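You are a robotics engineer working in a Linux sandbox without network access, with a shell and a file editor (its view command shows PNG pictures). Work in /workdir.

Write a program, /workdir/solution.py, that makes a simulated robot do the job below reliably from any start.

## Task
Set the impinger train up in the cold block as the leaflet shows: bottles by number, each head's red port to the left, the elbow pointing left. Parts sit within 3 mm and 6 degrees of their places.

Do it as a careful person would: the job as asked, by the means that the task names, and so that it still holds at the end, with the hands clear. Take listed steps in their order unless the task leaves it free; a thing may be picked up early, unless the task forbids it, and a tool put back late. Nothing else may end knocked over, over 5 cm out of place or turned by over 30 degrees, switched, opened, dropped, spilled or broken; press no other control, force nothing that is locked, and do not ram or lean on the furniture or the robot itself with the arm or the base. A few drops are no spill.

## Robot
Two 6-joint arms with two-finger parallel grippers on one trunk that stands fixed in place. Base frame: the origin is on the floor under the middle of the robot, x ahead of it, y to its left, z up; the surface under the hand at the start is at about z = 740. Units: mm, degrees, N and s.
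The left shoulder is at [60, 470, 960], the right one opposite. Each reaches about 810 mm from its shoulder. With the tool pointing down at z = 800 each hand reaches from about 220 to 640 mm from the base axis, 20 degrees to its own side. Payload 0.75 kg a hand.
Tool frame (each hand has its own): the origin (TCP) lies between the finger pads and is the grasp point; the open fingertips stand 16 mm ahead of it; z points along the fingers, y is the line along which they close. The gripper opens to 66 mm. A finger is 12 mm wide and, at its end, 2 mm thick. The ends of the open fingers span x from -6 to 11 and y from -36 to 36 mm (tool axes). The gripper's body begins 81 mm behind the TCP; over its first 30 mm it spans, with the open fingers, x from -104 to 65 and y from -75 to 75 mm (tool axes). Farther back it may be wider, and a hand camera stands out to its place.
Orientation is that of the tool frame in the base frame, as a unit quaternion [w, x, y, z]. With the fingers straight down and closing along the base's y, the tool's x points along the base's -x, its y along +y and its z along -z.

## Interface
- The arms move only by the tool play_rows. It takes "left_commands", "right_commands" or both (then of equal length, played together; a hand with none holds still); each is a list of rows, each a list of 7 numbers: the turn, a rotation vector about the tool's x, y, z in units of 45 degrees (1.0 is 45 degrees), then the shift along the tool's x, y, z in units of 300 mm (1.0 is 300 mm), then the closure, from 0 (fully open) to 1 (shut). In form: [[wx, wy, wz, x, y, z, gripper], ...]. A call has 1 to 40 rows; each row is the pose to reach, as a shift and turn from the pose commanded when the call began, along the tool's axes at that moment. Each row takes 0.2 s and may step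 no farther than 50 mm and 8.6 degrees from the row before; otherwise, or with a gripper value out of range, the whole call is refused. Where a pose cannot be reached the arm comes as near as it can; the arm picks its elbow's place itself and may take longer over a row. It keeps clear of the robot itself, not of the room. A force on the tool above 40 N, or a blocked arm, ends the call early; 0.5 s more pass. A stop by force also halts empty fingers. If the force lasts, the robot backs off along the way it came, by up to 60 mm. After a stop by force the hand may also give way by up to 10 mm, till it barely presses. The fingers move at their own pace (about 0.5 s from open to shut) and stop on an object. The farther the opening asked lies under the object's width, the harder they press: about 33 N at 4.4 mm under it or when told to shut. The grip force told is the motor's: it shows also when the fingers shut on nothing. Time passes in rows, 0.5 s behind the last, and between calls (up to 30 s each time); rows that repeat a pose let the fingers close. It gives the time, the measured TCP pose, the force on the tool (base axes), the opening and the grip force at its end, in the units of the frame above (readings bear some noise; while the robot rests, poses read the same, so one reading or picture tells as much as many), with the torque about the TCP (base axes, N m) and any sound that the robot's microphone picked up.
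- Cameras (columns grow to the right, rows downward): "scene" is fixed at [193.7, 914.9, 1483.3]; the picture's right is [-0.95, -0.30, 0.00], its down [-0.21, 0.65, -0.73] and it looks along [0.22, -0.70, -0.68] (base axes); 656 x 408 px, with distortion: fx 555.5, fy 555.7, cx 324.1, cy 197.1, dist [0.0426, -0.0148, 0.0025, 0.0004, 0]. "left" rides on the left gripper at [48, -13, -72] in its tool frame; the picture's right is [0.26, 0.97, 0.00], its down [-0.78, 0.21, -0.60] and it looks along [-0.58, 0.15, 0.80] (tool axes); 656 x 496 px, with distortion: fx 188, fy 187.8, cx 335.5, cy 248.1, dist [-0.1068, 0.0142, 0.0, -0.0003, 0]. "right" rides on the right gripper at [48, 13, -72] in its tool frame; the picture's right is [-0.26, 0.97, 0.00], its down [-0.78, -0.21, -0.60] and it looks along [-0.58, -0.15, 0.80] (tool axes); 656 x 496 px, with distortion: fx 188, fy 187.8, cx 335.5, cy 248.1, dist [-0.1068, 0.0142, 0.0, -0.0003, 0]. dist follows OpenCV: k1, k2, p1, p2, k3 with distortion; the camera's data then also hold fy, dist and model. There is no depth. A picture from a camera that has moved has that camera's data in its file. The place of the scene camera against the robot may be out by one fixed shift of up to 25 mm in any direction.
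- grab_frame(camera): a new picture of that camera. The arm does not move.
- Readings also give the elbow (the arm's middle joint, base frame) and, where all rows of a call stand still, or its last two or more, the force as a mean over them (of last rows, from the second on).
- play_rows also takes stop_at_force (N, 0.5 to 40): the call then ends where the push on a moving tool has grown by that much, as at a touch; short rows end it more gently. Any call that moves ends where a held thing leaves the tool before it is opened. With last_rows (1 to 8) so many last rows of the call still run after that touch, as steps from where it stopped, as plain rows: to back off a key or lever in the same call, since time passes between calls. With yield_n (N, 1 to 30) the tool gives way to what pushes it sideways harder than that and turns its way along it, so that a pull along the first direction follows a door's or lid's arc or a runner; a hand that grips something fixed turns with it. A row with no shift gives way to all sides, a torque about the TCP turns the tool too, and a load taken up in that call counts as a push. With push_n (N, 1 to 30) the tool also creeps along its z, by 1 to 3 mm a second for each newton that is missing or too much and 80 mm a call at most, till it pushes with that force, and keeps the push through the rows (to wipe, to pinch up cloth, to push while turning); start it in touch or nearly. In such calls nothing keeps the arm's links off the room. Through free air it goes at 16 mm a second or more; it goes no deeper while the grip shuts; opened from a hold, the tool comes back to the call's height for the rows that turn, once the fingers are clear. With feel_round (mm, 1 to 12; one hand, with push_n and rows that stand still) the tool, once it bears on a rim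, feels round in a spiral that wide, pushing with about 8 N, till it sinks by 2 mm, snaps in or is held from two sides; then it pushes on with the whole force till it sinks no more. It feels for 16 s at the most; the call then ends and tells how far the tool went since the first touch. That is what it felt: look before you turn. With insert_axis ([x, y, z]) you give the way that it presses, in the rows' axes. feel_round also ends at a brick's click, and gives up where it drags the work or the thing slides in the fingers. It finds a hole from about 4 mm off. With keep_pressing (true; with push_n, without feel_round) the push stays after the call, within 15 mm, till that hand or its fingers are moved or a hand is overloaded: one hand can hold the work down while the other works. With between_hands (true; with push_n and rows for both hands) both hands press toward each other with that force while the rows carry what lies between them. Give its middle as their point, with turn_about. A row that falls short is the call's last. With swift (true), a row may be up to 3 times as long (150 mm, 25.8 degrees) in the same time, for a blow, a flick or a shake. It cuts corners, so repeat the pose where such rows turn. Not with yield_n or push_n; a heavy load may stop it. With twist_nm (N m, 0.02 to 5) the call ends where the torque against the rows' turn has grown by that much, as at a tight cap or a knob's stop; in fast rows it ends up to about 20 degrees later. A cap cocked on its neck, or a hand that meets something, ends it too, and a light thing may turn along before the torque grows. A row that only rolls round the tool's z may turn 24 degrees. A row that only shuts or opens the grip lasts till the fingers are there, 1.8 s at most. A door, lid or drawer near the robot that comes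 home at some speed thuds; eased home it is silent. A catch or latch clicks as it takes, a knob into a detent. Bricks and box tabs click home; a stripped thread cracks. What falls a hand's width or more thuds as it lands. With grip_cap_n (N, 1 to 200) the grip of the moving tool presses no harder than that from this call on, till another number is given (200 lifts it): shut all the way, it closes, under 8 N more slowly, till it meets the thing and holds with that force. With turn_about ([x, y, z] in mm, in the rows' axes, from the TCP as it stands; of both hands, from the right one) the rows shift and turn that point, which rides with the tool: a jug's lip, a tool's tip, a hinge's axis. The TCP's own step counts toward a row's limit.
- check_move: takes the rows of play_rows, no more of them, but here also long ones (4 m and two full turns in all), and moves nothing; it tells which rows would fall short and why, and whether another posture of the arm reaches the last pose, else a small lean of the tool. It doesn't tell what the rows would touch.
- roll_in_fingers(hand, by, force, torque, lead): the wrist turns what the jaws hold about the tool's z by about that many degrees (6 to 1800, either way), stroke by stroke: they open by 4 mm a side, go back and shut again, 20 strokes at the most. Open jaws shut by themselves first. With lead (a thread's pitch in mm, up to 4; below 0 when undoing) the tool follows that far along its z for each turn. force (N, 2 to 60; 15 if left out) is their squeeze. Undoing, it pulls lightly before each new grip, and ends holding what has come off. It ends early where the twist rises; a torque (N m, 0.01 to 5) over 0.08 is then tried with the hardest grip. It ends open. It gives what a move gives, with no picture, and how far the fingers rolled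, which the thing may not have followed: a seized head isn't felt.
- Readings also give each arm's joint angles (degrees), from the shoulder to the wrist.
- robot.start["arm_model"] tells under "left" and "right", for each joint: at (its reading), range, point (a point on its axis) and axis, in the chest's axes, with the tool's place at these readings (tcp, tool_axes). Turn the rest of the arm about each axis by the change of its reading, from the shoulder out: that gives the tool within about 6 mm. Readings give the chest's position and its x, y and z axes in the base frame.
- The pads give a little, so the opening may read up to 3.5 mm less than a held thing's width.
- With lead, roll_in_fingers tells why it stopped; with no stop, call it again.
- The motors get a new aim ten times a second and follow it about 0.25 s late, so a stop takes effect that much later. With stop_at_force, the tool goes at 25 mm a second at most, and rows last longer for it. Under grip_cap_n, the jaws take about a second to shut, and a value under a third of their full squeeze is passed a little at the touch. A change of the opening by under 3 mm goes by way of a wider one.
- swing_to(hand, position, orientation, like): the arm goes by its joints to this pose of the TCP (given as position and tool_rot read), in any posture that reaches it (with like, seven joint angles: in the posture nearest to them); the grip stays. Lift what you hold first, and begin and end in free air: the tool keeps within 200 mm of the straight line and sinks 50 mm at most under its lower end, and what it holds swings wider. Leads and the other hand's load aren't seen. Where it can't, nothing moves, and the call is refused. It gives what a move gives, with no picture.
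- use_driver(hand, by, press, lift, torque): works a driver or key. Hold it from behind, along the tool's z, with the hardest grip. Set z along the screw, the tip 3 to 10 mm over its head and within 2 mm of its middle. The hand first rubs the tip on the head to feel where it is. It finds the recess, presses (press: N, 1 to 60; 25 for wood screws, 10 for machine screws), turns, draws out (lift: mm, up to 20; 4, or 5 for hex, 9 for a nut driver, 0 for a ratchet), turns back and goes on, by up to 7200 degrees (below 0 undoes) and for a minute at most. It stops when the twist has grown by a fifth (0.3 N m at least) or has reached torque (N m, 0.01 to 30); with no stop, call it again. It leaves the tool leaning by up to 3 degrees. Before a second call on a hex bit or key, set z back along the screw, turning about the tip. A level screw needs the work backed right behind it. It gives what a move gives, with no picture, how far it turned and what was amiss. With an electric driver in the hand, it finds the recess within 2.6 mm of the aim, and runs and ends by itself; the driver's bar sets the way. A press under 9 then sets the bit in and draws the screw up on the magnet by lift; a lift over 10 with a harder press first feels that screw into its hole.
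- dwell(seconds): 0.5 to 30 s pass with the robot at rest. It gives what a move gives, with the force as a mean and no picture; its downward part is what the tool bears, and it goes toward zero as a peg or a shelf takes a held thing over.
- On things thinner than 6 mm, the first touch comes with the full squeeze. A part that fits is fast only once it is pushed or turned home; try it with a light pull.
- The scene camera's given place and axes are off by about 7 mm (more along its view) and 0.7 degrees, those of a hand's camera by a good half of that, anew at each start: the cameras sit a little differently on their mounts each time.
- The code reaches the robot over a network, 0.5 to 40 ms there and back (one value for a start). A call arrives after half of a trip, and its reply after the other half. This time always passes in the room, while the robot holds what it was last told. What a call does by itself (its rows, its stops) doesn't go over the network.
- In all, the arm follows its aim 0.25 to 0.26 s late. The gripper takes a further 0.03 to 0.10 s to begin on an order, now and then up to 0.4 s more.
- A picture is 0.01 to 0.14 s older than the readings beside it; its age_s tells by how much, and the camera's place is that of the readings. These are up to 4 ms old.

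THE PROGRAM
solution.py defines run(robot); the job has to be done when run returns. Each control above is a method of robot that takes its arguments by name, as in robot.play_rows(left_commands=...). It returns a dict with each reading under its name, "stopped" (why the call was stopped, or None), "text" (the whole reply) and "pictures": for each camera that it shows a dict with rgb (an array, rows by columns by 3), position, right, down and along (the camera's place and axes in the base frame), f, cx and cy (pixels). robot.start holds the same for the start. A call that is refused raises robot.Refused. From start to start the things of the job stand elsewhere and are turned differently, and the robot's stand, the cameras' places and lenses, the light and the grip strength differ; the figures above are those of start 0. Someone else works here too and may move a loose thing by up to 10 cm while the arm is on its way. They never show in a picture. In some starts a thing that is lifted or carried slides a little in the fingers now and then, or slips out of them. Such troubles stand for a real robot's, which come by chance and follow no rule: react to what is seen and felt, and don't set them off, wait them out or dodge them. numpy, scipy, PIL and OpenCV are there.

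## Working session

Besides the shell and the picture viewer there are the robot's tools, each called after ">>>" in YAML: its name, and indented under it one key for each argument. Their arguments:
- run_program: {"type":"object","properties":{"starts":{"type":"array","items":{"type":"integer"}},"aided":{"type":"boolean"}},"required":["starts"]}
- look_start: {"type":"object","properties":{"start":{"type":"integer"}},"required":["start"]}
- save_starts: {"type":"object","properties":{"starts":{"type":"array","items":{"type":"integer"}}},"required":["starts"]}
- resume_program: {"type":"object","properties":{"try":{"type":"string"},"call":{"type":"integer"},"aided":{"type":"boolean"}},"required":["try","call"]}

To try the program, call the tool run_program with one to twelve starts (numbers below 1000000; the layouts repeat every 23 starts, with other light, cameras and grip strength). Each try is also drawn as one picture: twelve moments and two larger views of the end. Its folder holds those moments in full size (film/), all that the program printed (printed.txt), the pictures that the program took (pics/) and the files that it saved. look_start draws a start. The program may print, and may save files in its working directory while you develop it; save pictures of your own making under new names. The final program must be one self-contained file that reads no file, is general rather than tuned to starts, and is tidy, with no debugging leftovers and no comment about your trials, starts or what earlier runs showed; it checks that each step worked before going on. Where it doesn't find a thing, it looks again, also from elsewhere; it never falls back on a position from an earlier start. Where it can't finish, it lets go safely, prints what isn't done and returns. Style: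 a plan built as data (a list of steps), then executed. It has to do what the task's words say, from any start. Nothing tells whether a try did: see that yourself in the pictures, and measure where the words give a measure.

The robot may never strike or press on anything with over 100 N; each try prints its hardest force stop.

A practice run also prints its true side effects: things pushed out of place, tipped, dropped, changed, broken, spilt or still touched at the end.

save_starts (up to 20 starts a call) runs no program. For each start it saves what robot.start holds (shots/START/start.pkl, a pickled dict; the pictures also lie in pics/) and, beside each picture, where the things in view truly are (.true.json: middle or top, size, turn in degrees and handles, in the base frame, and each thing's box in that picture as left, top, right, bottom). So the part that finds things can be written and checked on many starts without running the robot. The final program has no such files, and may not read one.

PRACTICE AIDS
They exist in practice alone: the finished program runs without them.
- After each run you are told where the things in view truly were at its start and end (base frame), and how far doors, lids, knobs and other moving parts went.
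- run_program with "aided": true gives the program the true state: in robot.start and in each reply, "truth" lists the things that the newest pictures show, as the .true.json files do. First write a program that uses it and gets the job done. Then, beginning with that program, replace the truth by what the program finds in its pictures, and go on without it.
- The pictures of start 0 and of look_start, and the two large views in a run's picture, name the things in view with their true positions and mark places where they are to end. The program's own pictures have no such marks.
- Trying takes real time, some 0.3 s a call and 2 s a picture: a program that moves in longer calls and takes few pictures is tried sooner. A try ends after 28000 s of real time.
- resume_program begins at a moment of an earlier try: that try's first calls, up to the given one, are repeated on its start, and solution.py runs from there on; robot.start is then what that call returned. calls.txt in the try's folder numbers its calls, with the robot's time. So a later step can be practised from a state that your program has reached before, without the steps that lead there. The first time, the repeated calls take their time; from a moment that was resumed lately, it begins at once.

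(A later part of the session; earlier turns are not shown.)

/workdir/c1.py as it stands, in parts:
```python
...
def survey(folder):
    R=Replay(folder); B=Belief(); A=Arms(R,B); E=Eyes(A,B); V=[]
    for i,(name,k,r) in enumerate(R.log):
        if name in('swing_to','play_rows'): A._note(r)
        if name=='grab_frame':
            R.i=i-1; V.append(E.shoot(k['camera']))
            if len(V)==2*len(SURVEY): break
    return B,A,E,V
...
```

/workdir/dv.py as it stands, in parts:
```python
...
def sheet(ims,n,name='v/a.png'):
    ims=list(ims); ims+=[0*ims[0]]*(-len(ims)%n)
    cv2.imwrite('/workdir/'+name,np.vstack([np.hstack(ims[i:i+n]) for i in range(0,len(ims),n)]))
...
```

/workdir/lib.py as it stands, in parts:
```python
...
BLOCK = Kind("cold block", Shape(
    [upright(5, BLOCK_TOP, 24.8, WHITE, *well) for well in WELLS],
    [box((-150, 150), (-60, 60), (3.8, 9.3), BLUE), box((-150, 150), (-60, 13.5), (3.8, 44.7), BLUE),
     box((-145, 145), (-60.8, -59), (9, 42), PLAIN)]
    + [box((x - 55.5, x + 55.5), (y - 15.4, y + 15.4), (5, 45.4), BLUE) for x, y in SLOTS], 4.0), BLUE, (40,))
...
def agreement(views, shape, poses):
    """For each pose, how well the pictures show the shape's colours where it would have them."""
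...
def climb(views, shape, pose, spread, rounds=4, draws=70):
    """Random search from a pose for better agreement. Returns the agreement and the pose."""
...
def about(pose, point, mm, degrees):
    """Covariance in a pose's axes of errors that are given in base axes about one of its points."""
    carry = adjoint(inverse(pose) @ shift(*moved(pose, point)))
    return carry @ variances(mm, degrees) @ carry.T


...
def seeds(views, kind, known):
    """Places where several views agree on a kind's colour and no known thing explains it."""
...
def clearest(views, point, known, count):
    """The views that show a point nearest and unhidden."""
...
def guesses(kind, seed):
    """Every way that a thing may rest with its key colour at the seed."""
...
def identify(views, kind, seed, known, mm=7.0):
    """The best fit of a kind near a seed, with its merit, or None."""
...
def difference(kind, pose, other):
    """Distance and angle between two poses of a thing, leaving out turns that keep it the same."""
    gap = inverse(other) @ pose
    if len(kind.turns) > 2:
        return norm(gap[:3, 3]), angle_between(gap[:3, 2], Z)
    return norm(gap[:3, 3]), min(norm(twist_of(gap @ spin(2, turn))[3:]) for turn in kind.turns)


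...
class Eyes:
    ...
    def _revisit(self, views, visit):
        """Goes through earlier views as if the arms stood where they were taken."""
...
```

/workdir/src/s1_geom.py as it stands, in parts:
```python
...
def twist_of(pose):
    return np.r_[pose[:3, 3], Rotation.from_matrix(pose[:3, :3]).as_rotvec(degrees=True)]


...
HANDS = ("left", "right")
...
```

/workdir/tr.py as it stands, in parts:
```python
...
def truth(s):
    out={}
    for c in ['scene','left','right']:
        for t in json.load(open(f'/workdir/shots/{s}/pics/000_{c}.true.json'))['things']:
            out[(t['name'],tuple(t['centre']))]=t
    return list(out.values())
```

```bash
cd /workdir && cat src/s6_arms.py src/s7_search.py src/s8_eyes.py
```

```text
# ---------------------------------------------------------------- driving the arms

# A joint comes to rest SAG beyond its command, give or take FRICTION against the way it came.
SAG = np.array([0, 1.3, 0.55, 0, 0.1, 0])
FRICTION = np.array([0.25, 0.8, 0.5, 0.1, 0.1, 0.2])


class Arms:
    """Commands in joint space, turned into rows; every reply goes into the belief."""

    def __init__(self, robot, belief):
        self.robot, self.belief = robot, belief
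        self.command = dict.fromkeys(HANDS)
        self.closure = dict.fromkeys(HANDS, 0.0)
        self.width = {}
        self._note(robot.start)
        self.picture_shift = {
            hand: robot.start["pictures"][hand]["position"] - (self._read(robot.start, hand) @ CAMERA_MOUNT[hand])[:3, 3]
            for hand in HANDS}

    @staticmethod
    def _read(reply, hand):
        pose = shift(*reply[f"{hand}_position"])
        pose[:3, :3] = Rotation.from_quat(np.roll(reply[f"{hand}_tool_rot"], -1)).as_matrix()
        return pose

    def _note(self, reply):
        for hand in HANDS:
            self._note_pose(hand, self._read(reply, hand))
            self.width[hand] = reply[f"{hand}_width"]

    def _note_pose(self, hand, pose):
        q = posture(hand, pose)
        if not np.isnan(q).any():
            self.belief.arm_moved(hand, q)

    def picture(self, hand):
        picture = self.robot.grab_frame(camera=hand)["pictures"][hand]
        pose = shift(*(picture["position"] - self.picture_shift[hand]))
        pose[:3, :3] = Rotation.from_matrix(np.c_[picture["right"], picture["down"], picture["along"]]).as_matrix()
        self._note_pose(hand, pose @ inverse(CAMERA_MOUNT[hand]))
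        return picture

    def swing(self, hand, q):
        """Goes to a command by the joints, so that the command is exactly known from then on."""
        pose = tool_pose(hand, q)
        orientation = np.roll(Rotation.from_matrix(pose[:3, :3]).as_quat(), 1)
        try:
            self._note(self.robot.swing_to(hand=hand, position=pose[:3, 3].tolist(), orientation=orientation.tolist(),
                                           like=np.insert(q, 2, 0).tolist()))
        except self.robot.Refused as refusal:
            raise Trouble(f"the {hand} arm can't swing: {refusal}")
        self.command[hand] = q

    def _commanded(self, hand):
        if self.command[hand] is None:
            self.swing(hand, self.belief.reading[hand] - SAG)
        return self.command[hand]

    def play(self, hand, commands, step=40.0, rest=0, closures=()):
        """Goes through joint commands, at most step mm a row, and stays for rest rows."""
        path = [self._commanded(hand)]
        for q in commands:
            poses = tool_pose(hand, np.linspace(path[-1], q, 9))
            gaps = np.array([twist_of(t) for t in inverse(poses[:-1]) @ poses[1:]])
            count = int(8.2 * max(norm(gaps[:, :3], axis=1).max() / step, norm(gaps[:, 3:], axis=1).max() / 8)) + 1
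            path += list(np.linspace(path[-1], q, count + 1)[1:])
        closures = [self.closure[hand]] * (len(path) - 1) + list(closures)
        closures += closures[-1:] * rest
        path += path[-1:] * (len(closures) + 1 - len(path))
        for first in range(0, len(closures), 40):
            poses = tool_pose(hand, np.array(path[first:first + 41]))
            twists = [twist_of(t) for t in inverse(poses[0]) @ poses[1:]]
            rows = [[*(t[3:] / 45).tolist(), *(t[:3] / 300).tolist(), float(c)] for t, c in zip(twists, closures[first:])]
            try:
                reply = self.robot.play_rows(**{f"{hand}_commands": rows})
            except self.robot.Refused as refusal:
                raise Trouble(f"the {hand} arm's move was refused: {refusal}")
            self._note(reply)
            self.command[hand], self.closure[hand] = path[first + len(rows)], rows[-1][6]
            if reply["stopped"] or "out of reach" in reply["text"]:
                self.command[hand] = None
                raise Trouble(f"the {hand} arm stopped: {reply['stopped'] or 'out of reach'}")

    def travel(self, hand, postures, step=40.0, rest=2):
        """Goes through true postures in free air, easing off at each."""
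        commands, last = [], self.belief.joints(hand)
        for q in postures:
            commands += [q - self.belief.joint_error(hand) - SAG + FRICTION * np.tanh((q - last) / 2)] * 2
            last = q
        self.play(hand, commands, step, rest)

    def _lead(self, hand, change, share):
        """How far the command must run ahead of the reading for the joints to start on a change."""
        lead = self._commanded(hand) - self.belief.reading[hand]
        return np.where(change > 0.08, np.maximum(lead, share * FRICTION - SAG),
                        np.where(change < -0.08, np.minimum(lead, -share * FRICTION - SAG), lead))

    def line(self, hand, pose, step=10.0, rest=1):
        """Takes the tool straight to a pose."""
        self._commanded(hand)
        start = self.belief.tool(hand)
        twist = twist_of(inverse(start) @ pose)
        count = int(norm(twist[:3]) / step) + 1
        qs = self.belief.posture(hand, np.array([start @ pose_of(twist * k / count) for k in range(1, count + 1)]))
        if joint_room(qs).min() < -6:
            raise Trouble(f"the {hand} arm can't go straight there")
        lead = self._lead(hand, qs[-1] - self.belief.joints(hand), 0.9)
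        self.play(hand, qs - self.belief.joint_error(hand) + lead, rest=rest)

    def miss(self, hand, pose, focus):
        """Shift of the focus (a point in the tool's frame) and turn that are still lacking."""
        tool = self.belief.tool(hand)
        return np.r_[moved(pose, focus) - moved(tool, focus), twist_of(pose @ inverse(tool))[3:]]

    def trim(self, hand, pose, focus, mm, degrees=1.0, tries=6):
        """Nudges the joints till the focus is within mm (one number, or x, y, z) of where the pose has it."""
        scale = np.r_[np.broadcast_to(mm, 3), np.full(3, degrees)]
        for _ in range(tries):
            miss = self.miss(hand, pose, focus) / scale
            if max(norm(miss[:3]), norm(miss[3:])) < 1:
                return True
            slope = jacobian(hand, self.belief.joints(hand), moved(self.belief.tool(hand), focus)) / scale[:, None]
            reluctance = np.diag(0.6 / np.array([0.5, 0.15, 0.2, 0.5, 0.5, 0.5])) / max(1, norm(miss) / 4)
            change = np.linalg.lstsq(np.vstack([slope, reluctance]), np.r_[miss, np.zeros(6)], rcond=None)[0]
            self.play(hand, [self.belief.reading[hand] + self._lead(hand, change, 0.6) + 0.8 * change], rest=1)
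        return False

    def relax(self, hand):
        """Takes the strain out of the arm where it stands."""
        self.play(hand, [self.belief.reading[hand] - SAG])

    def open_to(self, hand, opening):
        closure = float(np.clip(1 - opening / OPENING, 0, 1))
        if abs(closure - self.closure[hand]) > 0.01:
            self.play(hand, [], closures=[closure] * 3)

    def shut(self, hand, width):
        """Closes gently on something that wide, then squeezes."""
        self.play(hand, [], closures=[*np.linspace(self.closure[hand], 1 - max(width - 3, 0) / OPENING, 5)[1:], 1, 1, 1])


def tool_at(x, y, z, heading, pitch, roll=0):
    """A tool pose: fingers down, pitched outward toward the heading, rolled about themselves."""
    return shift(x, y, z) @ spin(2, heading) @ spin(1, -pitch) @ POINTING_DOWN @ spin(2, roll)


def own_side(hand, x, y, z, heading, pitch, roll=0):
    """A tool pose given for the left hand, mirrored for the right one."""
    side = SIDE[hand]
    return tool_at(x, side * y, z, side * heading, pitch, side * roll)


PARKED = (290, 540, 1080, 0, 10)
SURVEY = ((330, 60, 990, -45, 20, -30), (480, 90, 980, -35, 30, 25), (290, 270, 980, -20, 8), (520, 290, 975, -10, 15, -50),
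          (540, 480, 975, 0, 10, 30), (310, 500, 980, -10, 8, 10))


# ---------------------------------------------------------------- finding things in pictures

def _merits():
    """What it says for a pose if a surface of one colour (row) shows as another (column)."""
    merit = np.full((len(COLOURS), len(COLOURS)), -0.4)
    merit[:, GREY], merit[:, WHITE], merit[:, BLACK] = -1, -0.7, 0
    np.fill_diagonal(merit, 1)
    merit[WHITE, GREY], merit[ORANGE, YELLOW], merit[YELLOW, ORANGE] = -0.6, 0.3, 0.3
    merit[PALE] = merit[WHITE]
    return merit


MERIT = _merits()
WORKSPACE = (255, 820), (-570, 650)


@functools.lru_cache(maxsize=None)
def marks(shape):
    """Some points of a shape's coloured skin; each colour gets a fair say."""
    points, normals, colours = shape.skin(max(2.5, shape.size / 20))
    chosen, weights = [], []
    for colour in set(colours) - {GREY, PLAIN}:
        own = np.flatnonzero(colours == colour)
        some = np.random.default_rng(0).permutation(own)[:int(7 * len(own) ** 0.5)]
        chosen += list(some)
        weights += [len(own) ** 0.5 / len(some)] * len(some)
    return points[chosen], normals[chosen], colours[chosen], np.array(weights) / sum(weights)


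def agreement(views, shape, poses):
    """For each pose, how well the pictures show the shape's colours where it would have them."""
    points, normals, colours, weights = marks(shape)
    world, facing = moved(poses, points), normals @ np.swapaxes(poses[:, :3, :3], 1, 2)
    score = np.zeros(len(poses))
    for view in views:
        uv, inside = view.project(world)
        column, row = np.moveaxis(np.where(inside[..., None], uv + 0.5, 0).astype(int), -1, 0)
        area = np.maximum((facing * unit(view.eye - world)).sum(-1), 0)
        score += (area * inside * MERIT[colours, view.labels[row, column]]) @ weights
    return 4 * score / len(views)


def climb(views, shape, pose, spread, rounds=4, draws=70):
    """Random search from a pose for better agreement. Returns the agreement and the pose."""
    rng, root = np.random.default_rng(1), np.linalg.cholesky(spread)
    centre = np.zeros(6)
    for scale in 0.6 ** np.arange(rounds):
        twists = centre + scale * rng.normal(size=(draws, 6)) @ root.T * np.linspace(0, 1.3, draws)[:, None] ** 0.5
        scores = agreement(views, shape, pose @ poses_of(twists)) - 0.005 * (np.linalg.solve(root, twists.T) ** 2).sum(0)
        best = np.argsort(-scores)[:4]
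        centre = twists[best].mean(0)
    return scores[best[0]], pose @ pose_of(centre)


def about(pose, point, mm, degrees):
    """Covariance in a pose's axes of errors that are given in base axes about one of its points."""
    carry = adjoint(inverse(pose) @ shift(*moved(pose, point)))
    return carry @ variances(mm, degrees) @ carry.T


def tally(views, colour, heights):
    """On a grid over the table: the points, how many views show the colour there, and their share."""
    xs, ys = (np.arange(*span, 5.0) for span in WORKSPACE)
    grid = np.stack(np.meshgrid(xs, ys, TABLE + np.array(heights), indexing="ij"), -1)
    votes, voters = np.zeros((2, *grid.shape[:3]), np.float32)
    for view in views:
        mask = cv2.dilate((view.labels == colour).astype(np.uint8), np.ones((3, 3), np.uint8)) > 0
        near = np.nonzero(norm(grid - view.eye, axis=-1) < 540)
        uv, inside = view.project(grid[near])
        column, row = np.where(inside[:, None], uv + 0.5, 0).astype(int).T
        votes[near] += inside & mask[row, column]
        voters[near] += inside & (mask | (view.labels != BLACK))[row, column]
    return grid, votes, votes / (voters + 0.7)


def seeds(views, kind, known):
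    """Places where several views agree on a kind's colour and no known thing explains it."""
    points, _, colours = kind.shape.skin(4.0)
    blur = points[(colours == kind.key) | (colours == PALE)].std(0).max() / 8 + 0.7
    grid, votes, share = tally(views, kind.key, kind.heights)
    weight = np.where(votes >= min(2, len(views)), share ** 3, 0)
    some = np.nonzero(weight)
    for shape, pose in known:
        if kind.key in shape.colour:
            weight[some] *= shape.distance(moved(inverse(pose), grid[some])) > 7
    flat = cv2.GaussianBlur(weight.max(2), (0, 0), blur)
    peaks = np.argwhere((flat >= cv2.dilate(flat, np.ones((5, 5), np.uint8))) & (flat > 0.004))
    found = []
    for i, j in sorted(peaks, key=lambda p: -flat[tuple(p)])[:3 + 3 * kind.count]:
        levels = weight[max(i - 2, 0):i + 3, max(j - 2, 0):j + 3].sum((0, 1)) ** 2 + 1e-9
        found.append(np.r_[grid[i, j, 0, :2], grid[i, j, :, 2] @ levels / levels.sum()])
    return found


def clearest(views, point, known, count):
    """The views that show a point nearest and unhidden."""
    def distance(view):
        uv, inside = view.project(point + 14 * np.vstack([np.eye(3), -np.eye(3)]))
        column, row = (uv[inside] + 0.5).astype(int).T
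        reach = norm(point - view.eye)
        shown = (view.labels[row, column] != BLACK).sum() / 6
        shown *= 0.2 + 0.8 * (view.cast(known, unit(point - view.eye)[None])[0][0] > reach - 15)
        return reach / (shown ** 2 + 0.01)
    ranked = sorted((distance(view), i) for i, view in enumerate(views))
    return [views[i] for far, i in ranked[:count] if far < 1100]


def guesses(kind, seed):
    """Every way that a thing may rest with its key colour at the seed."""
    points, _, colours = kind.shape.skin(4.0)
    key = points[(colours == kind.key) | (colours == PALE)].mean(0)
    poses = []
    for rest in kind.rests:
        upright_and_alike = rest[2, 2] > 0.99 and len(kind.turns) > 1
        headings = np.arange(0, kind.turns[1] if upright_and_alike else 360, 15)
        pose = spin(2, headings) @ rest
        pose[:, :2, 3] = seed[:2] - (pose[:, :3, :3] @ key)[:, :2]
        pose[:, 2, 3] = TABLE - (points @ rest[2, :3]).min()
        poses.append(pose)
        above = seed[2] - moved(pose[0], key)[2]
        if kind.holds and above > 5:
            poses.append(shift(z=above) @ pose)
    return np.concatenate(poses), key


def identify(views, kind, seed, known, mm=7.0):
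    """The best fit of a kind near a seed, with its merit, or None."""
    poses, key = guesses(kind, seed)
    loose = ((mm, mm, 3), (5, 5, 7)) if kind.holds else ((4 * mm, 4 * mm, 2), (0.7, 0.7, 6))
    scores = agreement(views, kind.shape, poses)
    starts = []
    for pose in poses[np.argsort(-scores)]:
        if len(starts) < 5 and all(difference(kind, pose, other)[1] > 40 for other in starts):
            starts.append(pose)
    climbed = sorted((climb(views, kind.shape, p, about(p, key, *loose)) for p in starts), key=lambda c: -c[0])
    best = None
    for score, pose in climbed[:3]:
        if score > max(0.1, 0.7 * climbed[0][0]):
            pose = climb(views, kind.shape, pose, about(pose, key, *loose) / 5, 3)[1]
            fit = fit_shape(views, kind.shape, pose, about(pose, key, *loose) / 8, known)
            if fit and (best is None or fit.support + score / 2 > best[0]):
                best = fit.support + score / 2, fit
    return best


def difference(kind, pose, other):
    """Distance and angle between two poses of a thing, leaving out turns that keep it the same."""
    gap = inverse(other) @ pose
    if len(kind.turns) > 2:
        return norm(gap[:3, 3]), angle_between(gap[:3, 2], Z)
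    return norm(gap[:3, 3]), min(norm(twist_of(gap @ spin(2, turn))[3:]) for turn in kind.turns)


# ---------------------------------------------------------------- looking

ON_TABLE = variances((1e3, 1e3, 0.3), (0.05, 0.05, 1e3))


class Eyes:
    """Takes pictures with the hand cameras and keeps the belief in line with them."""

    def __init__(self, arms, belief):
        self.arms, self.belief = arms, belief
        self.grey = dict.fromkeys(HANDS, np.full(3, 120.0, np.float32))

    def bodies(self, without=None):
        return [(t.kind.shape, self.belief.place(t)) for t in self.belief.things if t is not without]

    def of_kind(self, kind):
        return [thing for thing in self.belief.things if thing.kind is kind]

    def shoot(self, hand):
        view = View(self.arms.picture(hand), self.belief.camera(hand))
        view.hand, view.opening, view.grey = hand, self.arms.width[hand], self.grey[hand]
        view.readings = dict(self.belief.reading)
        view.balance()
        self.grey[hand] = view.grey
        self._aim(view)
        return view

    def _aim(self, view):
        """Gives a view the camera's and the hands' places as now believed."""
        other = OTHER[view.hand]
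        view.pose, view.play = self.belief.camera(view.hand), self.belief.errors[view.hand][Belief.PLAY]
        view.robot_parts = [(finger_looks(view.opening), self.belief.tool(view.hand)),
                            (hand_bulk(other, self.arms.width[other]), self.belief.tool(other))]

    def _revisit(self, views, visit):
        """Goes through earlier views as if the arms stood where they were taken."""
        now = dict(self.belief.reading)
        for view in views:
            for hand in HANDS:
                self.belief.arm_moved(hand, view.readings[hand])
            self._aim(view)
            visit(view)
        for hand in HANDS:
            self.belief.arm_moved(hand, now[hand])

    def see_fingers(self, view):
        """Finds how the camera sits on its hand from where it sees the fingertips."""
        fingers = Thing(Kind("fingers", finger_looks(view.opening), BLACK, ()), np.eye(4))
        fingers.holder, view.robot_parts = view.hand, []
        spread = self.belief.spread(fingers, view.hand)
        fit = fit_shape([view], fingers.kind.shape, self.belief.place(fingers), spread + variances(0.3, 0.1), [])
        if fit and fit.support > 0.8:
            self.belief.see(fingers, view.hand, fit, variances(0.8, 1.0))
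        self._aim(view)

    def track(self, view, thing, slack=None):
        """Fits a thing where it is believed to be. True if it is there, False if not, None if out of sight."""
        shape, pose = thing.kind.shape, self.belief.place(thing)
        middle = moved(pose, shape.middle)
        reach = norm(middle - view.eye)
        if reach > 260 + 2 * shape.size or not view.project(moved(pose, marks(shape)[0]))[1].any():
            return None
        spread = 1.5 * self.belief.spread(thing, view.hand) + about(pose, shape.middle, 0.3, 0.2)
        spread = spread if slack is None else slack
        if np.trace(spread[:3, :3]) ** 0.5 + np.trace(spread[3:, 3:]) ** 0.5 * RAD * shape.size > reach / 25:
            pose = climb([view], shape, pose, spread, 5, 120)[1]
            spread = spread / 6
        fit = fit_shape([view], shape, pose, spread, self.bodies(thing))
        self.last_fit = fit
        if fit is None or fit.expected < 25:
            return None
        if fit.support > 0.6:
            sight = np.r_[(middle - view.eye) @ pose[:3, :3], 0, 0, 0]
            floor = about(pose, shape.middle, 0.1 + reach / 1200, (6 + reach / 20) / shape.size)
            self.belief.see(thing, view.hand, fit, floor + np.outer(sight, sight) * 0.006 ** 2)
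            self._aim(view)
        return fit.support > 0.6 if abs(fit.support - 0.5) > 0.1 else None

    def find(self, views, kind, wanted):
        """Adds up to that many things of a kind that the views show and the belief lacks."""
        known, found = self.bodies(), []
        for seed in seeds(views, kind, known):
            clear = clearest(views, seed, known, 4)
            result = identify(clear, kind, seed, known) if clear else None
            if result and result[1].support > 0.5 and result[1].expected > 40:
                found.append(result)
        self.last_found = found
        things = []
        for _, fit in sorted(found, key=lambda f: -f[0]):
            points = moved(fit.pose, marks(kind.shape)[0])
            inside = [(shape.distance(moved(inverse(pose), points)) < 0.5).mean() for shape, pose in self.bodies()]
            if len(things) < wanted and max(inside, default=0) < 0.15:
                things.append(Thing(kind, fit.pose))
                self.belief.add(things[-1], about(fit.pose, kind.shape.middle, 3, min(6, 200 / kind.shape.size)))
        return things

    def find_block(self, views):
        """Finds the block in single views, as the arms are not yet calibrated, and calibrates them on it."""
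        self._revisit([v for hand in HANDS for v in [v for v in views if v.hand == hand][:3]], self.see_fingers)
        for seed in seeds(views, BLOCK, []):
            ranked = clearest(views, seed, [], len(views))
            for view in ranked[:4]:
                result = identify([view], BLOCK, seed, [], 10)
                if result and result[1].support > 0.75 and result[1].count > 150:
                    block = Thing(BLOCK, self._flat(result[1].pose))
                    self.belief.add(block, variances((30, 30, 0.2), (0.03, 0.03, 4)))
                    ranked.sort(key=lambda v: v is not view)
                    self._revisit(ranked, lambda v: self.track(v, block))
                    return block
        return None

    @staticmethod
    def _flat(pose):
        return shift(*pose[:2, 3], TABLE) @ spin(2, np.degrees(np.arctan2(pose[1, 0], pose[0, 0])))

    def find_all(self, views):
        """Looks for all that the belief lacks; the larger things calibrate the arms for the smaller."""
        for group in ([RACK, BOARD, ICE_PACK] + BOTTLES, [DRYER, ELBOW, BRIDGE, HEAD]):
            self._revisit(views, lambda view: None)
            things = []
            for kind in group:
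                lacking = kind.count - len(self.of_kind(kind))
                things += self.find(views, kind, lacking) if lacking else []
            for thing in things:
                if not thing.kind.holds:
                    self.belief.assume(thing, self._flat(thing.pose), ON_TABLE * 4)
            self._revisit(views, lambda view: [self.track(view, thing) for thing in things])
```

```bash
cd /workdir && cat src/dev_rec.py src/dev_survey.py dv.py c1.py tr.py build.py; ls runs runs/011_start0 runs/011_start0/pics | head -80
```

```text
# ======================= development only
import pickle, time, os
np.set_printoptions(suppress=True, precision=2, linewidth=170)


class Recorder:
    def __init__(self, robot):
        self._r, self.start, self.Refused, self.log, self.last, self.truth = robot, robot.start, robot.Refused, [], dict(robot.start), {}
        self.keep('start', {}, robot.start)

    def keep(self, name, k, r):
        s = {a: b for a, b in r.items() if a != 'pictures'}
        s['pictures'] = {c: {a: b for a, b in p.items() if a != 'rgb'} for c, p in (r.get('pictures') or {}).items()}
        self.last.update(s); self.log.append((name, k, s))

    def __getattr__(self, name):
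        def call(**k):
            try: r = getattr(self._r, name)(**k)
            except self.Refused as e:
                self.log.append((name, k, {'refused': str(e)})); raise
            self.keep(name, k, r); return r
        return call

    def save(self): pickle.dump(self.log, open('log.pkl', 'wb'))


def run(robot):
    robot = Recorder(robot)
    try:
        B = Belief(); A = Arms(robot, B)
        for h in sorted(HANDS, key=lambda h: -SIDE[h] * B.tool(h)[1, 3]): A.swing(h, posture(h, own_side(h, *PARKED)))
        for h in HANDS:
            for p in SURVEY:
                A.travel(h, [B.posture(h, own_side(h, *p))]); A.picture(h)
            A.travel(h, [B.posture(h, own_side(h, *PARKED))])
        print(robot.last['t'])
    finally: robot.save()
import pickle,time,sys
from lib import *
np.set_printoptions(suppress=True,precision=2,linewidth=170)
def read_pose(st,h):
    q=st[h+'_tool_rot']; T=shift(*st[h+'_position']); T[:3,:3]=Rotation.from_quat([q[1],q[2],q[3],q[0]]).as_matrix(); return T
def crop(view,c,half,S=300,draw=()):
    n=unit(np.array(c)-view.eye); r=unit(np.cross(n,[0,0,1.])); dn=np.cross(n,r)
    u,v=np.meshgrid(*[np.linspace(-half,half,S)]*2); X=np.array(c)+u[...,None]*r+v[...,None]*dn
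    uv=view.project(X)[0].astype(np.float32); im=cv2.remap(np.ascontiguousarray(view.rgb[:,:,::-1]),uv[...,0],uv[...,1],cv2.INTER_CUBIC)
    for P,col in draw:
        d=P-view.eye; X=view.eye+d*(norm(np.array(c)-view.eye)/(d@n))[:,None]-c
        for a,b in (np.c_[X@r,X@dn]/half+1)*(S-1)/2:
            if 0<=a<S-2 and 0<=b<S-1: im[int(round(b)),int(round(a))]=col; im[int(round(b)),int(round(a))+1]=col
    return im
def sheet(ims,n,name='v/a.png'):
    ims=list(ims); ims+=[0*ims[0]]*(-len(ims)%n)
    cv2.imwrite('/workdir/'+name,np.vstack([np.hstack(ims[i:i+n]) for i in range(0,len(ims),n)]))
import glob,os
class Replay:
    """plays a recorded run back, whatever the arguments"""
    class Refused(Exception): pass
    def __init__(s,folder):
        s.log=pickle.load(open(folder+'/log.pkl','rb')); s.folder=folder; s.i=0
        s.files=sorted(glob.glob(folder+'/pics/*.png'),key=lambda f:int(os.path.basename(f).split('_')[0])); s.index={}
        n=0; nums=sorted({int(os.path.basename(f).split('_')[0]) for f in s.files})
        for i,(name,k,r) in enumerate(s.log):
            if r.get('pictures'): s.index[i]=nums[n] if n<len(nums) else None; n+=1
        s.start=s.reply(0)
    def reply(s,i):
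        r=dict(s.log[i][2])
        if 'refused' in r: raise s.Refused(r['refused'])
        r['pictures']={c:dict(p,rgb=cv2.imread('%s/pics/%03d_%s.png'%(s.folder,s.index[i],c))[:,:,::-1].copy()) for c,p in r['pictures'].items()}
        return r
    def __getattr__(s,name):
        def call(**k):
            s.i+=1
            if s.i>=len(s.log) or s.log[s.i][0]!=name: raise SystemExit('replay diverged at %d: %s'%(s.i,name))
            return s.reply(s.i)
        return call
from dv import *
import tr
def survey(folder):
    R=Replay(folder); B=Belief(); A=Arms(R,B); E=Eyes(A,B); V=[]
    for i,(name,k,r) in enumerate(R.log):
        if name in('swing_to','play_rows'): A._note(r)
        if name=='grab_frame':
            R.i=i-1; V.append(E.shoot(k['camera']))
            if len(V)==2*len(SURVEY): break
    return B,A,E,V
NAME={'cold block':BLOCK,'ice pack':ICE_PACK,'impinger head':HEAD,'bridge tube':BRIDGE,'inlet elbow':ELBOW,'drying tube':DRYER,**{c+' impinger bottle':b for c,b in zip(('red','yellow','green','purple'),BOTTLES)}}
MID={BLOCK:(0,0,23.4),HEAD:(0,0,-28.5),BRIDGE:(0,0,25),ELBOW:(-10,0,19),DRYER:(0,0,40),ICE_PACK:(0,0,37.5),**{b:(0,0,50) for b in BOTTLES}}
def compare(B,truth,lim=4):
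    out=[]; errs=[]
    for t in truth:
        k=NAME[t['name']]; c=[(norm(moved(B.place(x),np.array(MID[k],float))-t['centre']),i) for i,x in enumerate(B.things) if x.kind is k]
        if not c: out.append('MISSING %s'%k.name); continue
        e,i=min(c); P=B.place(B.things[i]); tilt=angle_between(P[:3,2],Z); yaw=np.degrees(np.arctan2(P[1,0],P[0,0])); m=(k.turns+(360,))[1] if len(k.turns)<3 else 1
        dy=(yaw-t['yaw']+m/2)%m-m/2 if t['tilt']<30 else 0; errs.append(e)
        if e>lim or abs(tilt-t['tilt'])>6 or abs(dy)>6: out.append('%s@%s e=%.0f tilt %.0f/%d dyaw %.0f'%(k.name,t['centre'][:2],e,tilt,t['tilt'],dy))
    return 'med %.1f '%np.median(errs)+'; '.join(out)
if __name__=='__main__':
  for f in sys.argv[1:]:
    s=int(f.split('start')[1]); t=time.time(); B,A,E,V=survey(f)
    b=E.find_block(V); t1=time.time()-t
    if not b: print(s,'NO BLOCK'); continue
    E.find_all(V); print(s,'%.1f %.1f'%(t1,time.time()-t),compare(B,tr.truth(s%23)),[k.name for k in(RACK,BOARD) if not E.of_kind(k)],flush=True)
    pickle.dump((B.errors,[(x.kind.name,x.pose) for x in B.things]),open('scenes/%d.pkl'%s,'wb'))
import json,pickle,numpy as np
def truth(s):
    out={}
    for c in ['scene','left','right']:
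        for t in json.load(open(f'/workdir/shots/{s}/pics/000_{c}.true.json'))['things']:
            out[(t['name'],tuple(t['centre']))]=t
    return list(out.values())
import glob,sys
def text(extra=()):
    return ''.join(open(f).read() for f in sorted(glob.glob('/workdir/src/s[0-9]*.py'))+list(extra))
if __name__=='__main__':
    open('/workdir/lib.py','w').write(text())
    if len(sys.argv)>1:
        open('/workdir/solution.py','w').write(text([a for a in sys.argv[1:] if a!='final']))
runs:
003_start21
004_start0
005_start0
006_start22
006_start27
006_start4
007_start6
008_start6
009_start6
010_start1
010_start6
011_start0
011_start13
011_start14
011_start15
011_start19
011_start2
011_start22
011_start4
011_start5
011_start7
011_start8
011_start9

runs/011_start0:
calls.txt
film
film.png
log.pkl
pics
printed.txt
solution.py

runs/011_start0/pics:
000_left.json
000_left.png
000_right.json
000_right.png
000_scene.json
000_scene.png
005_left.json
005_left.png
007_left.json
007_left.png
010_left.json
010_left.png
012_left.json
012_left.png
015_left.json
015_left.png
017_left.json
017_left.png
021_right.json
021_right.png
023_right.json
023_right.png
026_right.json
026_right.png
028_right.json
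028_right.png
031_right.json
031_right.png
033_right.json
033_right.png
```

```bash
cd /workdir && export OMP_NUM_THREADS=1 && python build.py && cat > c2.py <<'E'
from c1 import *
for f in sys.argv[1:]:
    s=int(f.split('start')[1]); B,A,E,V=survey(f)
    E._revisit([v for hand in HANDS for v in [v for v in V if v.hand == hand][:3]], E.see_fingers)
    print({h:B.errors[h][12:18] for h in HANDS})
    print([ (t['centre'],t['yaw']) for t in tr.truth(s%23) if t['name']=='cold block'])
    for seed in seeds(V,BLOCK,[]):
        print('seed',seed)
        for view in clearest(V,seed,[],12)[:4]:
            r=identify([view],BLOCK,seed,[],10)
            if r: print(V.index(view),'%.2f'%r[0],'%.2f'%r[1].support,r[1].count,r[1].expected,twist_of(r[1].pose))
            else: print(V.index(view),None)
    pal=np.array([[128,128,128],[0,0,0],[255,255,255],[200,200,200],[0,0,0],[0,0,255],[0,128,255],[0,255,255],[0,200,0],[255,255,0],[255,0,0],[200,0,200]],np.uint8)
    sheet([x for v in V[:3]+V[6:9] for x in (v.rgb[:,:,::-1],pal[v.labels])],4)
E
python c2.py runs/011_start0
```

```text
{'left': array([-1.08,  3.51, -6.34, -0.  ,  0.03, -0.03]), 'right': array([-1.18,  0.27,  6.18, -0.09,  0.02, -0.04])}
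[([512.0, 228.0, 763.0], -99.0)]
seed [505. 170. 780.]
3 0.86 0.75 114 153 [ 490.11  170.47  733.92    0.05    0.06 -107.77]
1 0.29 0.12 18 144 [ 537.05  225.12  736.26    0.41   -0.66 -117.67]
0 0.72 0.66 78 118 [ 575.15  196.6   735.91   -0.2     0.95 -109.72]
2 0.60 0.54 116 216 [ 526.54  186.13  737.17    0.77   -1.07 -109.  ]
seed [775.  50. 780.]
3 None
7 None
0 None
6 None
```

View /workdir/v/a.png

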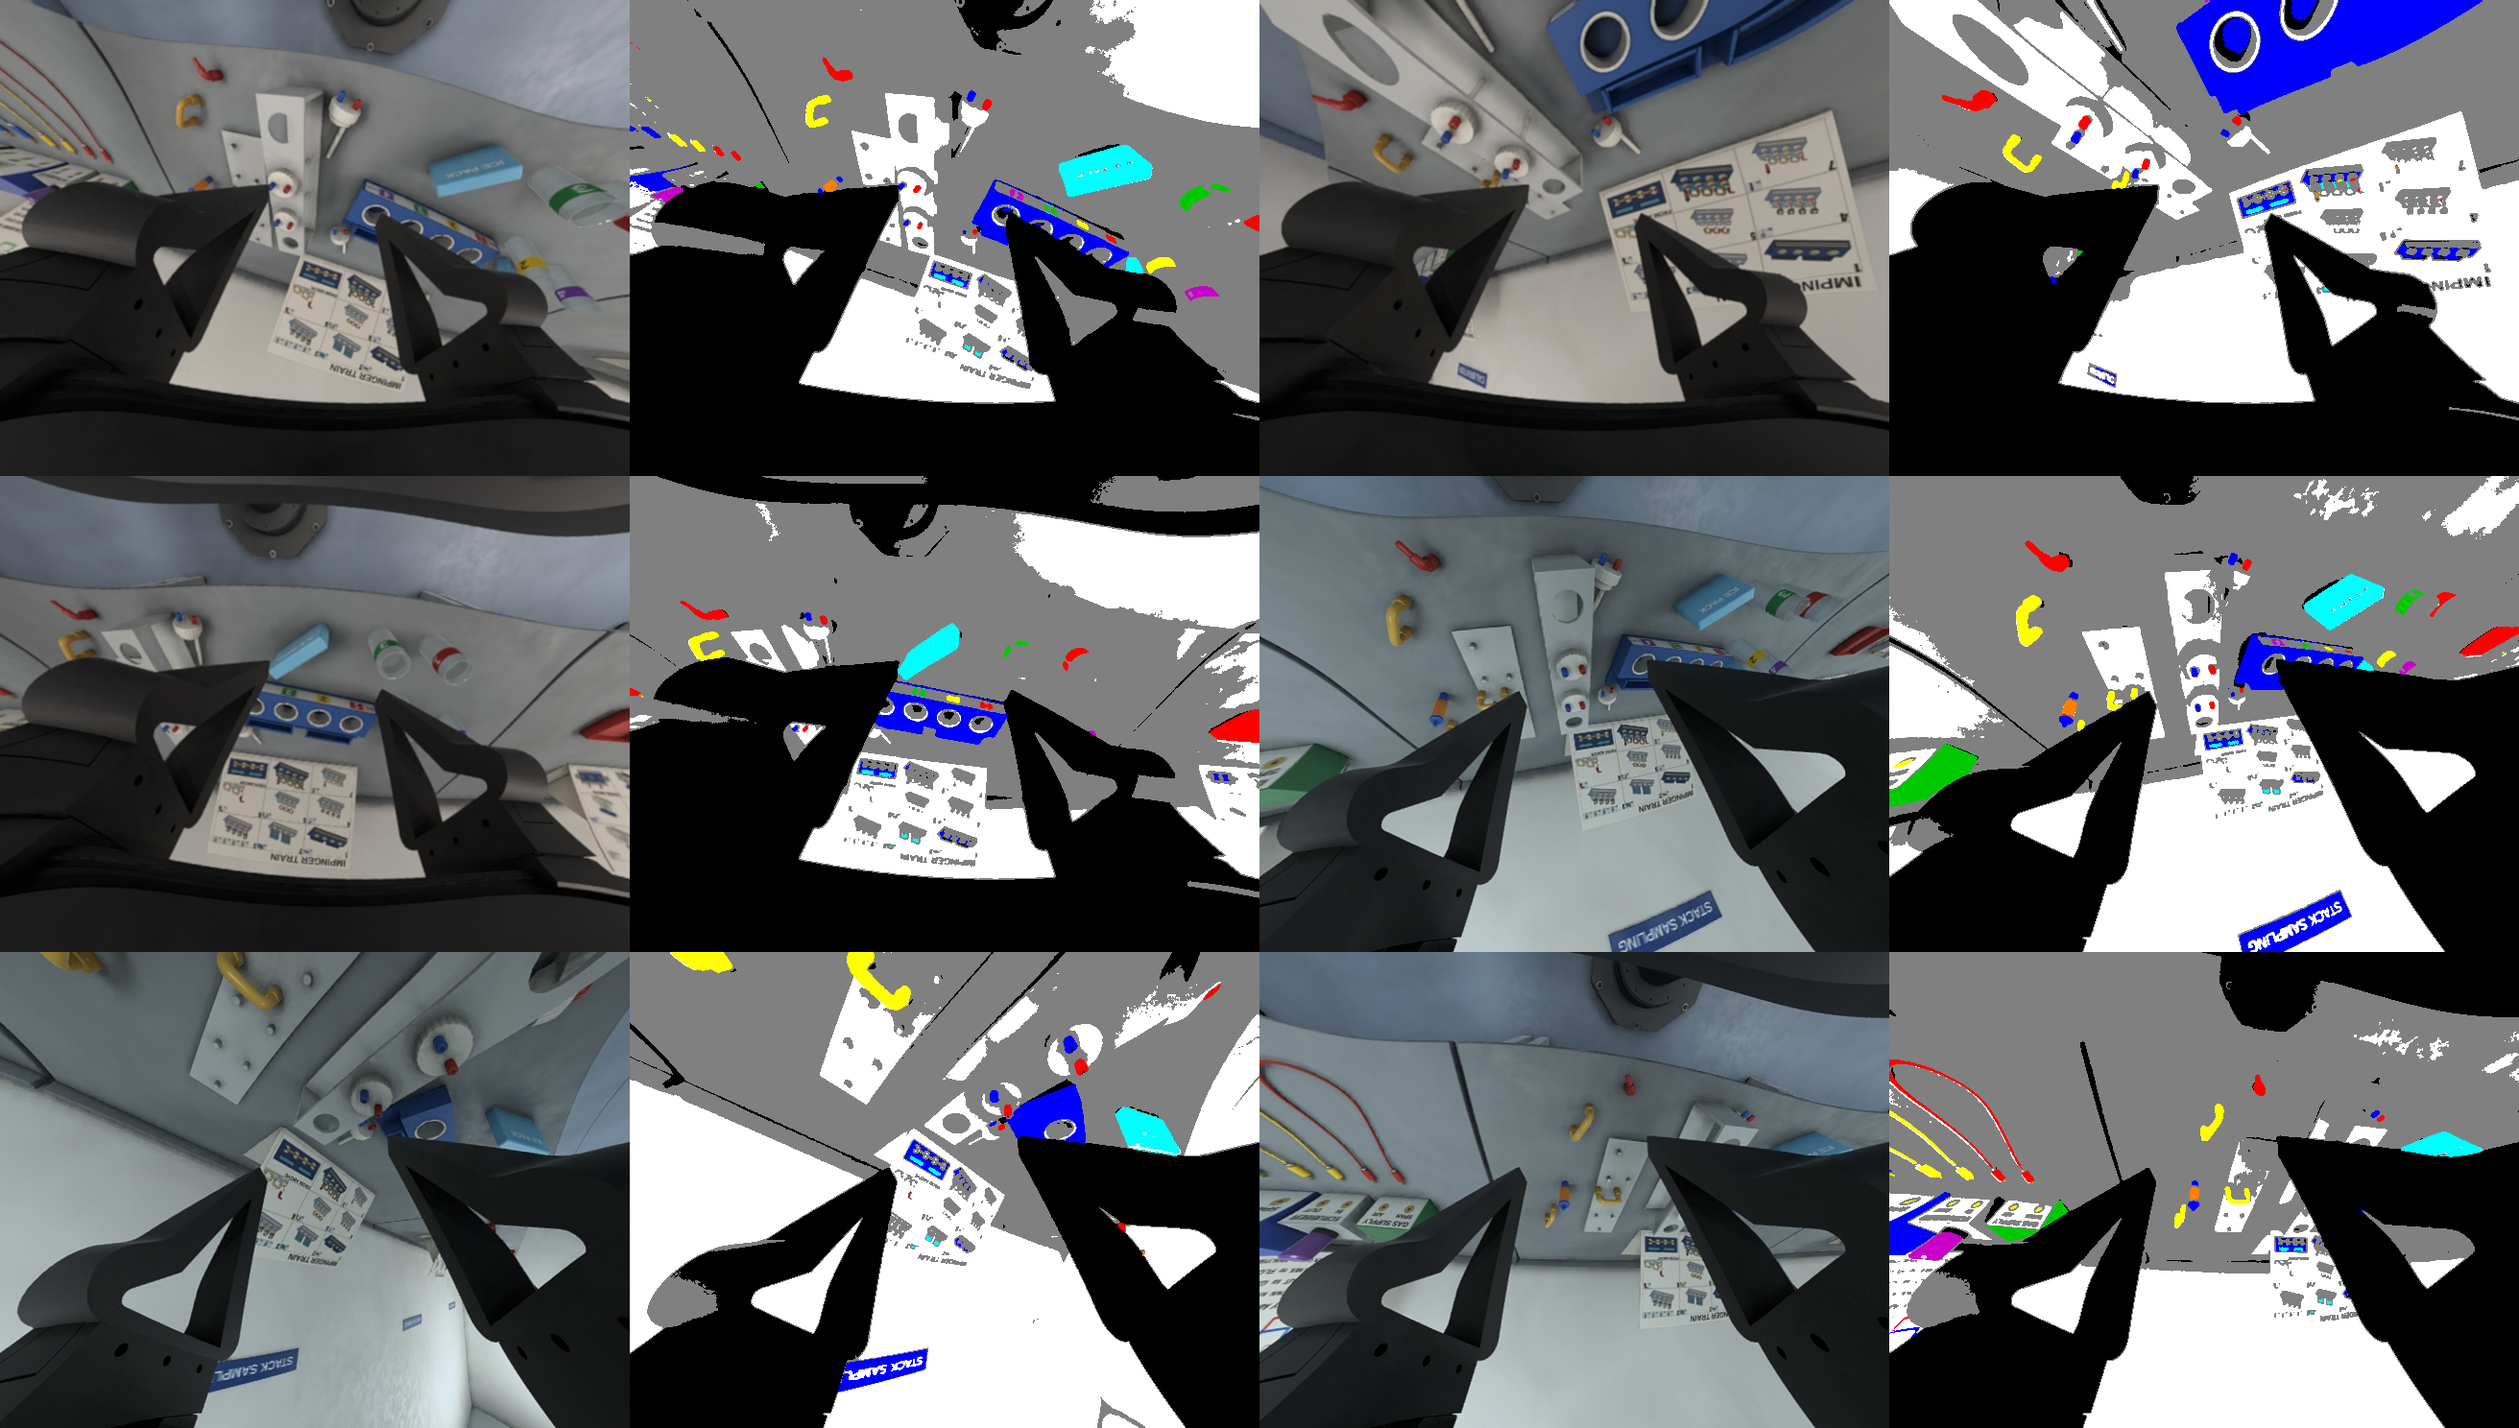

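```bash
cd /workdir && export OMP_NUM_THREADS=1 && cat > c2.py <<'E'
from c1 import *
for f in sys.argv[1:]:
    s=int(f.split('start')[1]); B,A,E,V=survey(f)
    E._revisit([v for hand in HANDS for v in [v for v in V if v.hand == hand][:3]], E.see_fingers)
    E._revisit(V,lambda v:None)
    t0=time.time()
    tb=[ (t['centre'],t['yaw']) for t in tr.truth(s%23) if t['name']=='cold block'][0]
    res=[]
    for seed in seeds(V,BLOCK,[]):
        views=clearest(V,seed,[],8)
        poses,key=guesses(BLOCK,seed)
        sc=agreement(views,BLOCK.shape,poses)
        starts=[]
        for p in poses[np.argsort(-sc)]:
            if len(starts)<4 and all(difference(BLOCK,p,o)[1]>25 for o in starts): starts.append(p)
        for p in starts:
            res.append(climb(views,BLOCK.shape,p,about(p,key,(40,40,1),(.1,.1,10)),4,50))
    res.sort(key=lambda r:-r[0])
    print(s,'%.1f'%(time.time()-t0),tb,' | '.join('%.2f %s %.0f'%(a,(p[:2,3]-tb[0][:2]).round(),(twist_of(p)[5]-tb[1]+180)%360-180) for a,p in res[:3]))
E
python c2.py runs/011_start*
```

```text
0 0.9 ([512.0, 228.0, 763.0], -99.0) -0.02 [ 27. -15.] -3 | -0.05 [  0. -10.] 12 | -0.06 [ 13. -41.] 164
13 0.9 ([539.0, 131.0, 763.0], 102.0) 0.33 [ 23. -10.] 5 | 0.32 [24. -6.] -4 | 0.08 [10. -1.] 174
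14 0.8 ([505.0, -35.0, 763.0], -90.0) 0.07 [-9. -2.] 1 | -0.01 [-10.  -2.] 13 | -0.05 [-12. -16.] -15
15 0.8 ([514.0, 58.0, 763.0], -98.0) 0.17 [-5. -8.] 1 | 0.12 [-5. -5.] -5 | -0.03 [ -1. -23.] 166
19 0.8 ([505.0, -35.0, 763.0], -90.0) 0.12 [ -1. -12.] 0 | 0.06 [10.  1.] 13 | 0.02 [ -8. -19.] -14
2 0.8 ([455.0, 115.0, 763.0], -90.0) 0.09 [5. 2.] 0 | -0.01 [ -6. -57.] 12 | -0.05 [ 32. -61.] 171
22 0.8 ([489.0, -35.0, 763.0], -90.0) 0.13 [ 3. -8.] 2 | 0.08 [-5.  0.] 14 | -0.03 [16. -9.] -171
4 0.9 ([505.0, 65.0, 763.0], -90.0) 0.13 [ 1. -3.] -1 | 0.04 [-17.   5.] 13 | -0.02 [34. 12.] 178
5 0.9 ([495.0, 120.0, 763.0], -33.0) 0.10 [-7. 23.] 3 | 0.03 [-9. 15.] 16 | -0.02 [ 1. 36.] -163
7 0.6 ([478.0, 155.0, 763.0], -85.0) 0.11 [ 3. -3.] -2 | 0.02 [ 73. -25.] -177 | -0.01 [ 3. -4.] 163
8 0.9 ([504.0, 12.0, 763.0], -82.0) 0.14 [-4.  5.] 3 | 0.04 [-5. -3.] -10 | -0.07 [-11.  -2.] 179
9 0.7 ([566.0, -54.0, 763.0], -82.0) 0.16 [7. 3.] 3 | 0.13 [9. 9.] 4 | -0.02 [-1.  5.] 177
```

```bash
cd /workdir && export OMP_NUM_THREADS=1 && cat > c3.py <<'E'
from c1 import *
B,A,E,V=survey('runs/011_start0')
ims=[]
for v in V[1:4:2]:
    im=v.rgb[:,:,::-1]; ims.append(im)
im=V[1].rgb[0:140,280:560,::-1]
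B,A,E,V=survey('runs/011_start4')
sheet([cv2.resize(im,None,fx=4,fy=4,interpolation=cv2.INTER_CUBIC)],1)
E
python c3.py; cat dims.py | head -60
```

```text
from lib import *
def block(d):
    return Shape([upright(5,d['rimz'],d['rimr'],WHITE,(i-1.5)*d['pitch'],d['wy']) for i in range(4)],
      [box((-150,150),(-60,60),(3.8,d['base']),BLUE),box((-d['bx'],d['bx']),(d['by0'],d['by1']),(3.8,d['top']),BLUE),box((-145,145),(-60.8,-59),(9,42),PLAIN)]+
      [box((s*d['sx0'],s*d['sx1']),(d['sy0'],d['sy1']),(5,d['sz']),BLUE) for s in(-1,1)],4.0)
block.d=dict(rimz=47,rimr=24.8,pitch=70,wy=-22,base=9.3,bx=150,by0=-60,by1=13.5,top=44.7,sx0=14.5,sx1=125.5,sy0=18.7,sy1=49.4,sz=45.4)
def bottle(d,c=RED):
    return Shape([upright(0,100,d['r']-.03,GREY),upright(d['z0'],d['z1'],d['r'],c)])
bottle.d=dict(z0=58,z1=80,r=21.3)
def pack(d):
    h=np.array([d['x'],d['y'],d['z']]); pts=np.vstack([box(*[(-a,a) for a in h-d['c']*(1-np.eye(3)[k])],0)[0] for k in range(3)])+[0,0,37.5]
    return Shape([],[(pts,CYAN)],3.0)
pack.d=dict(x=50,y=10,z=37.5,c=1.7)
def head(d):
    return Shape([upright(0,d['caph'],d['capr'],WHITE),upright(-d['plugh'],0,d['plugr'],WHITE),upright(-d['stem'],-d['plugh'],d['stemr'],WHITE,-d['stemx'],d['stemy']),
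      upright(d['caph'],d['top'],d['portr'],RED,-d['portx']),upright(d['caph'],d['top'],d['portr'],BLUE,d['portx'])],spacing=1.5)
head.d=dict(caph=14,capr=21.7,plugh=12,plugr=17.5,stem=83,stemr=3,stemy=0,stemx=11,top=26,portr=4.07,portx=12)
def bridge(d):
    b=d['bend'];x=d['x']
    path=[(x,0,d['sh'])]+arc(x-b,d['bar']-b,b,0,90)+arc(b-x,d['bar']-b,b,90,180)+[(-x,0,d['sh'])]
    return Shape([upright(0,d['sh'],d['sr'],YELLOW,s*x) for s in(-1,1)]+pipe(path,d['r'],YELLOW),spacing=1.5)
bridge.d=dict(x=23,sh=19,sr=7.6,bend=11,bar=44,r=5.6)
def elbow(d):
    b=d['bend']
    path=[(0,0,d['sh'])]+arc(-b,d['bar']-b,b,0,90)
    return Shape([upright(0,d['sh'],d['sr'],RED),rod((-b+1,0,d['bar']),(-d['neck'],0,d['bar']),d['r'],RED),rod((-b,0,d['bar']),(-d['tip'],0,d['bar']),d['tr'],RED)]+pipe(path,d['r'],RED),spacing=1.5)
elbow.d=dict(sh=19,sr=7.6,bend=7,bar=33,r=5.3,neck=12,tip=27,tr=3.4)
def dryer(d):
    return Shape([upright(0,d['z1'],d['sr'],BLUE),upright(d['z1'],d['z2'],d['br'],BLUE),upright(d['z2'],d['z3'],d['r'],ORANGE),upright(d['z3'],d['z4'],d['cr'],BLUE),upright(d['z4'],d['z5'],d['nr'],BLUE)],spacing=1.5)
dryer.d=dict(z1=15,z2=18,z3=64,z4=70,z5=80,sr=7.5,br=9,r=10.5,cr=11.5,nr=4)
def rack(d):
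    x=d['x'];y=d['y'];z=d['z']
    return Shape([],[box((-x,x),(-y,y),(z-.3,z),PALE),box((-x,x),(-y,y),(z-4,z-.3),GREY),box((-x,x),(-y,y),(0,6),PLAIN)]+[box((s*(x-5),s*x),(-y,y),(0,z-1),GREY) for s in(-1,1)],5.0)
rack.d=dict(x=147,y=30,z=93)
def board(d):
    return Shape([],[box((-d['x'],d['x']),(-d['y'],d['y']),(0,d['z']),PALE)],5.0)
board.d=dict(x=165,y=45,z=8)

def finger(d,w):
    H=[]
    for s in(-1,1):
        pts=[(x,s*(y+w/2),z) for z,xs,ys in((d['tip'],(d['x0'],d['x1']),(d['i0'],d['t0'])),(-16,(d['x2'],d['x3']),(d['i1'],d['t1']))) for x in xs for y in ys]
        H.append((np.array(pts,float),BLACK))
        pts=[(x,s*(y+w/2),z) for z,xs,ys in((-12,(-14,19),(-2,15)),(-60,(-26,30),(-2,34))) for x in xs for y in ys]
        H.append((np.array(pts,float),PLAIN))
    return Shape([],H,1.5)
finger.d=dict(tip=16,x0=-3.5,x1=8.5,t0=2,i0=0,x2=-12,x3=17,t1=14,i1=0)
```

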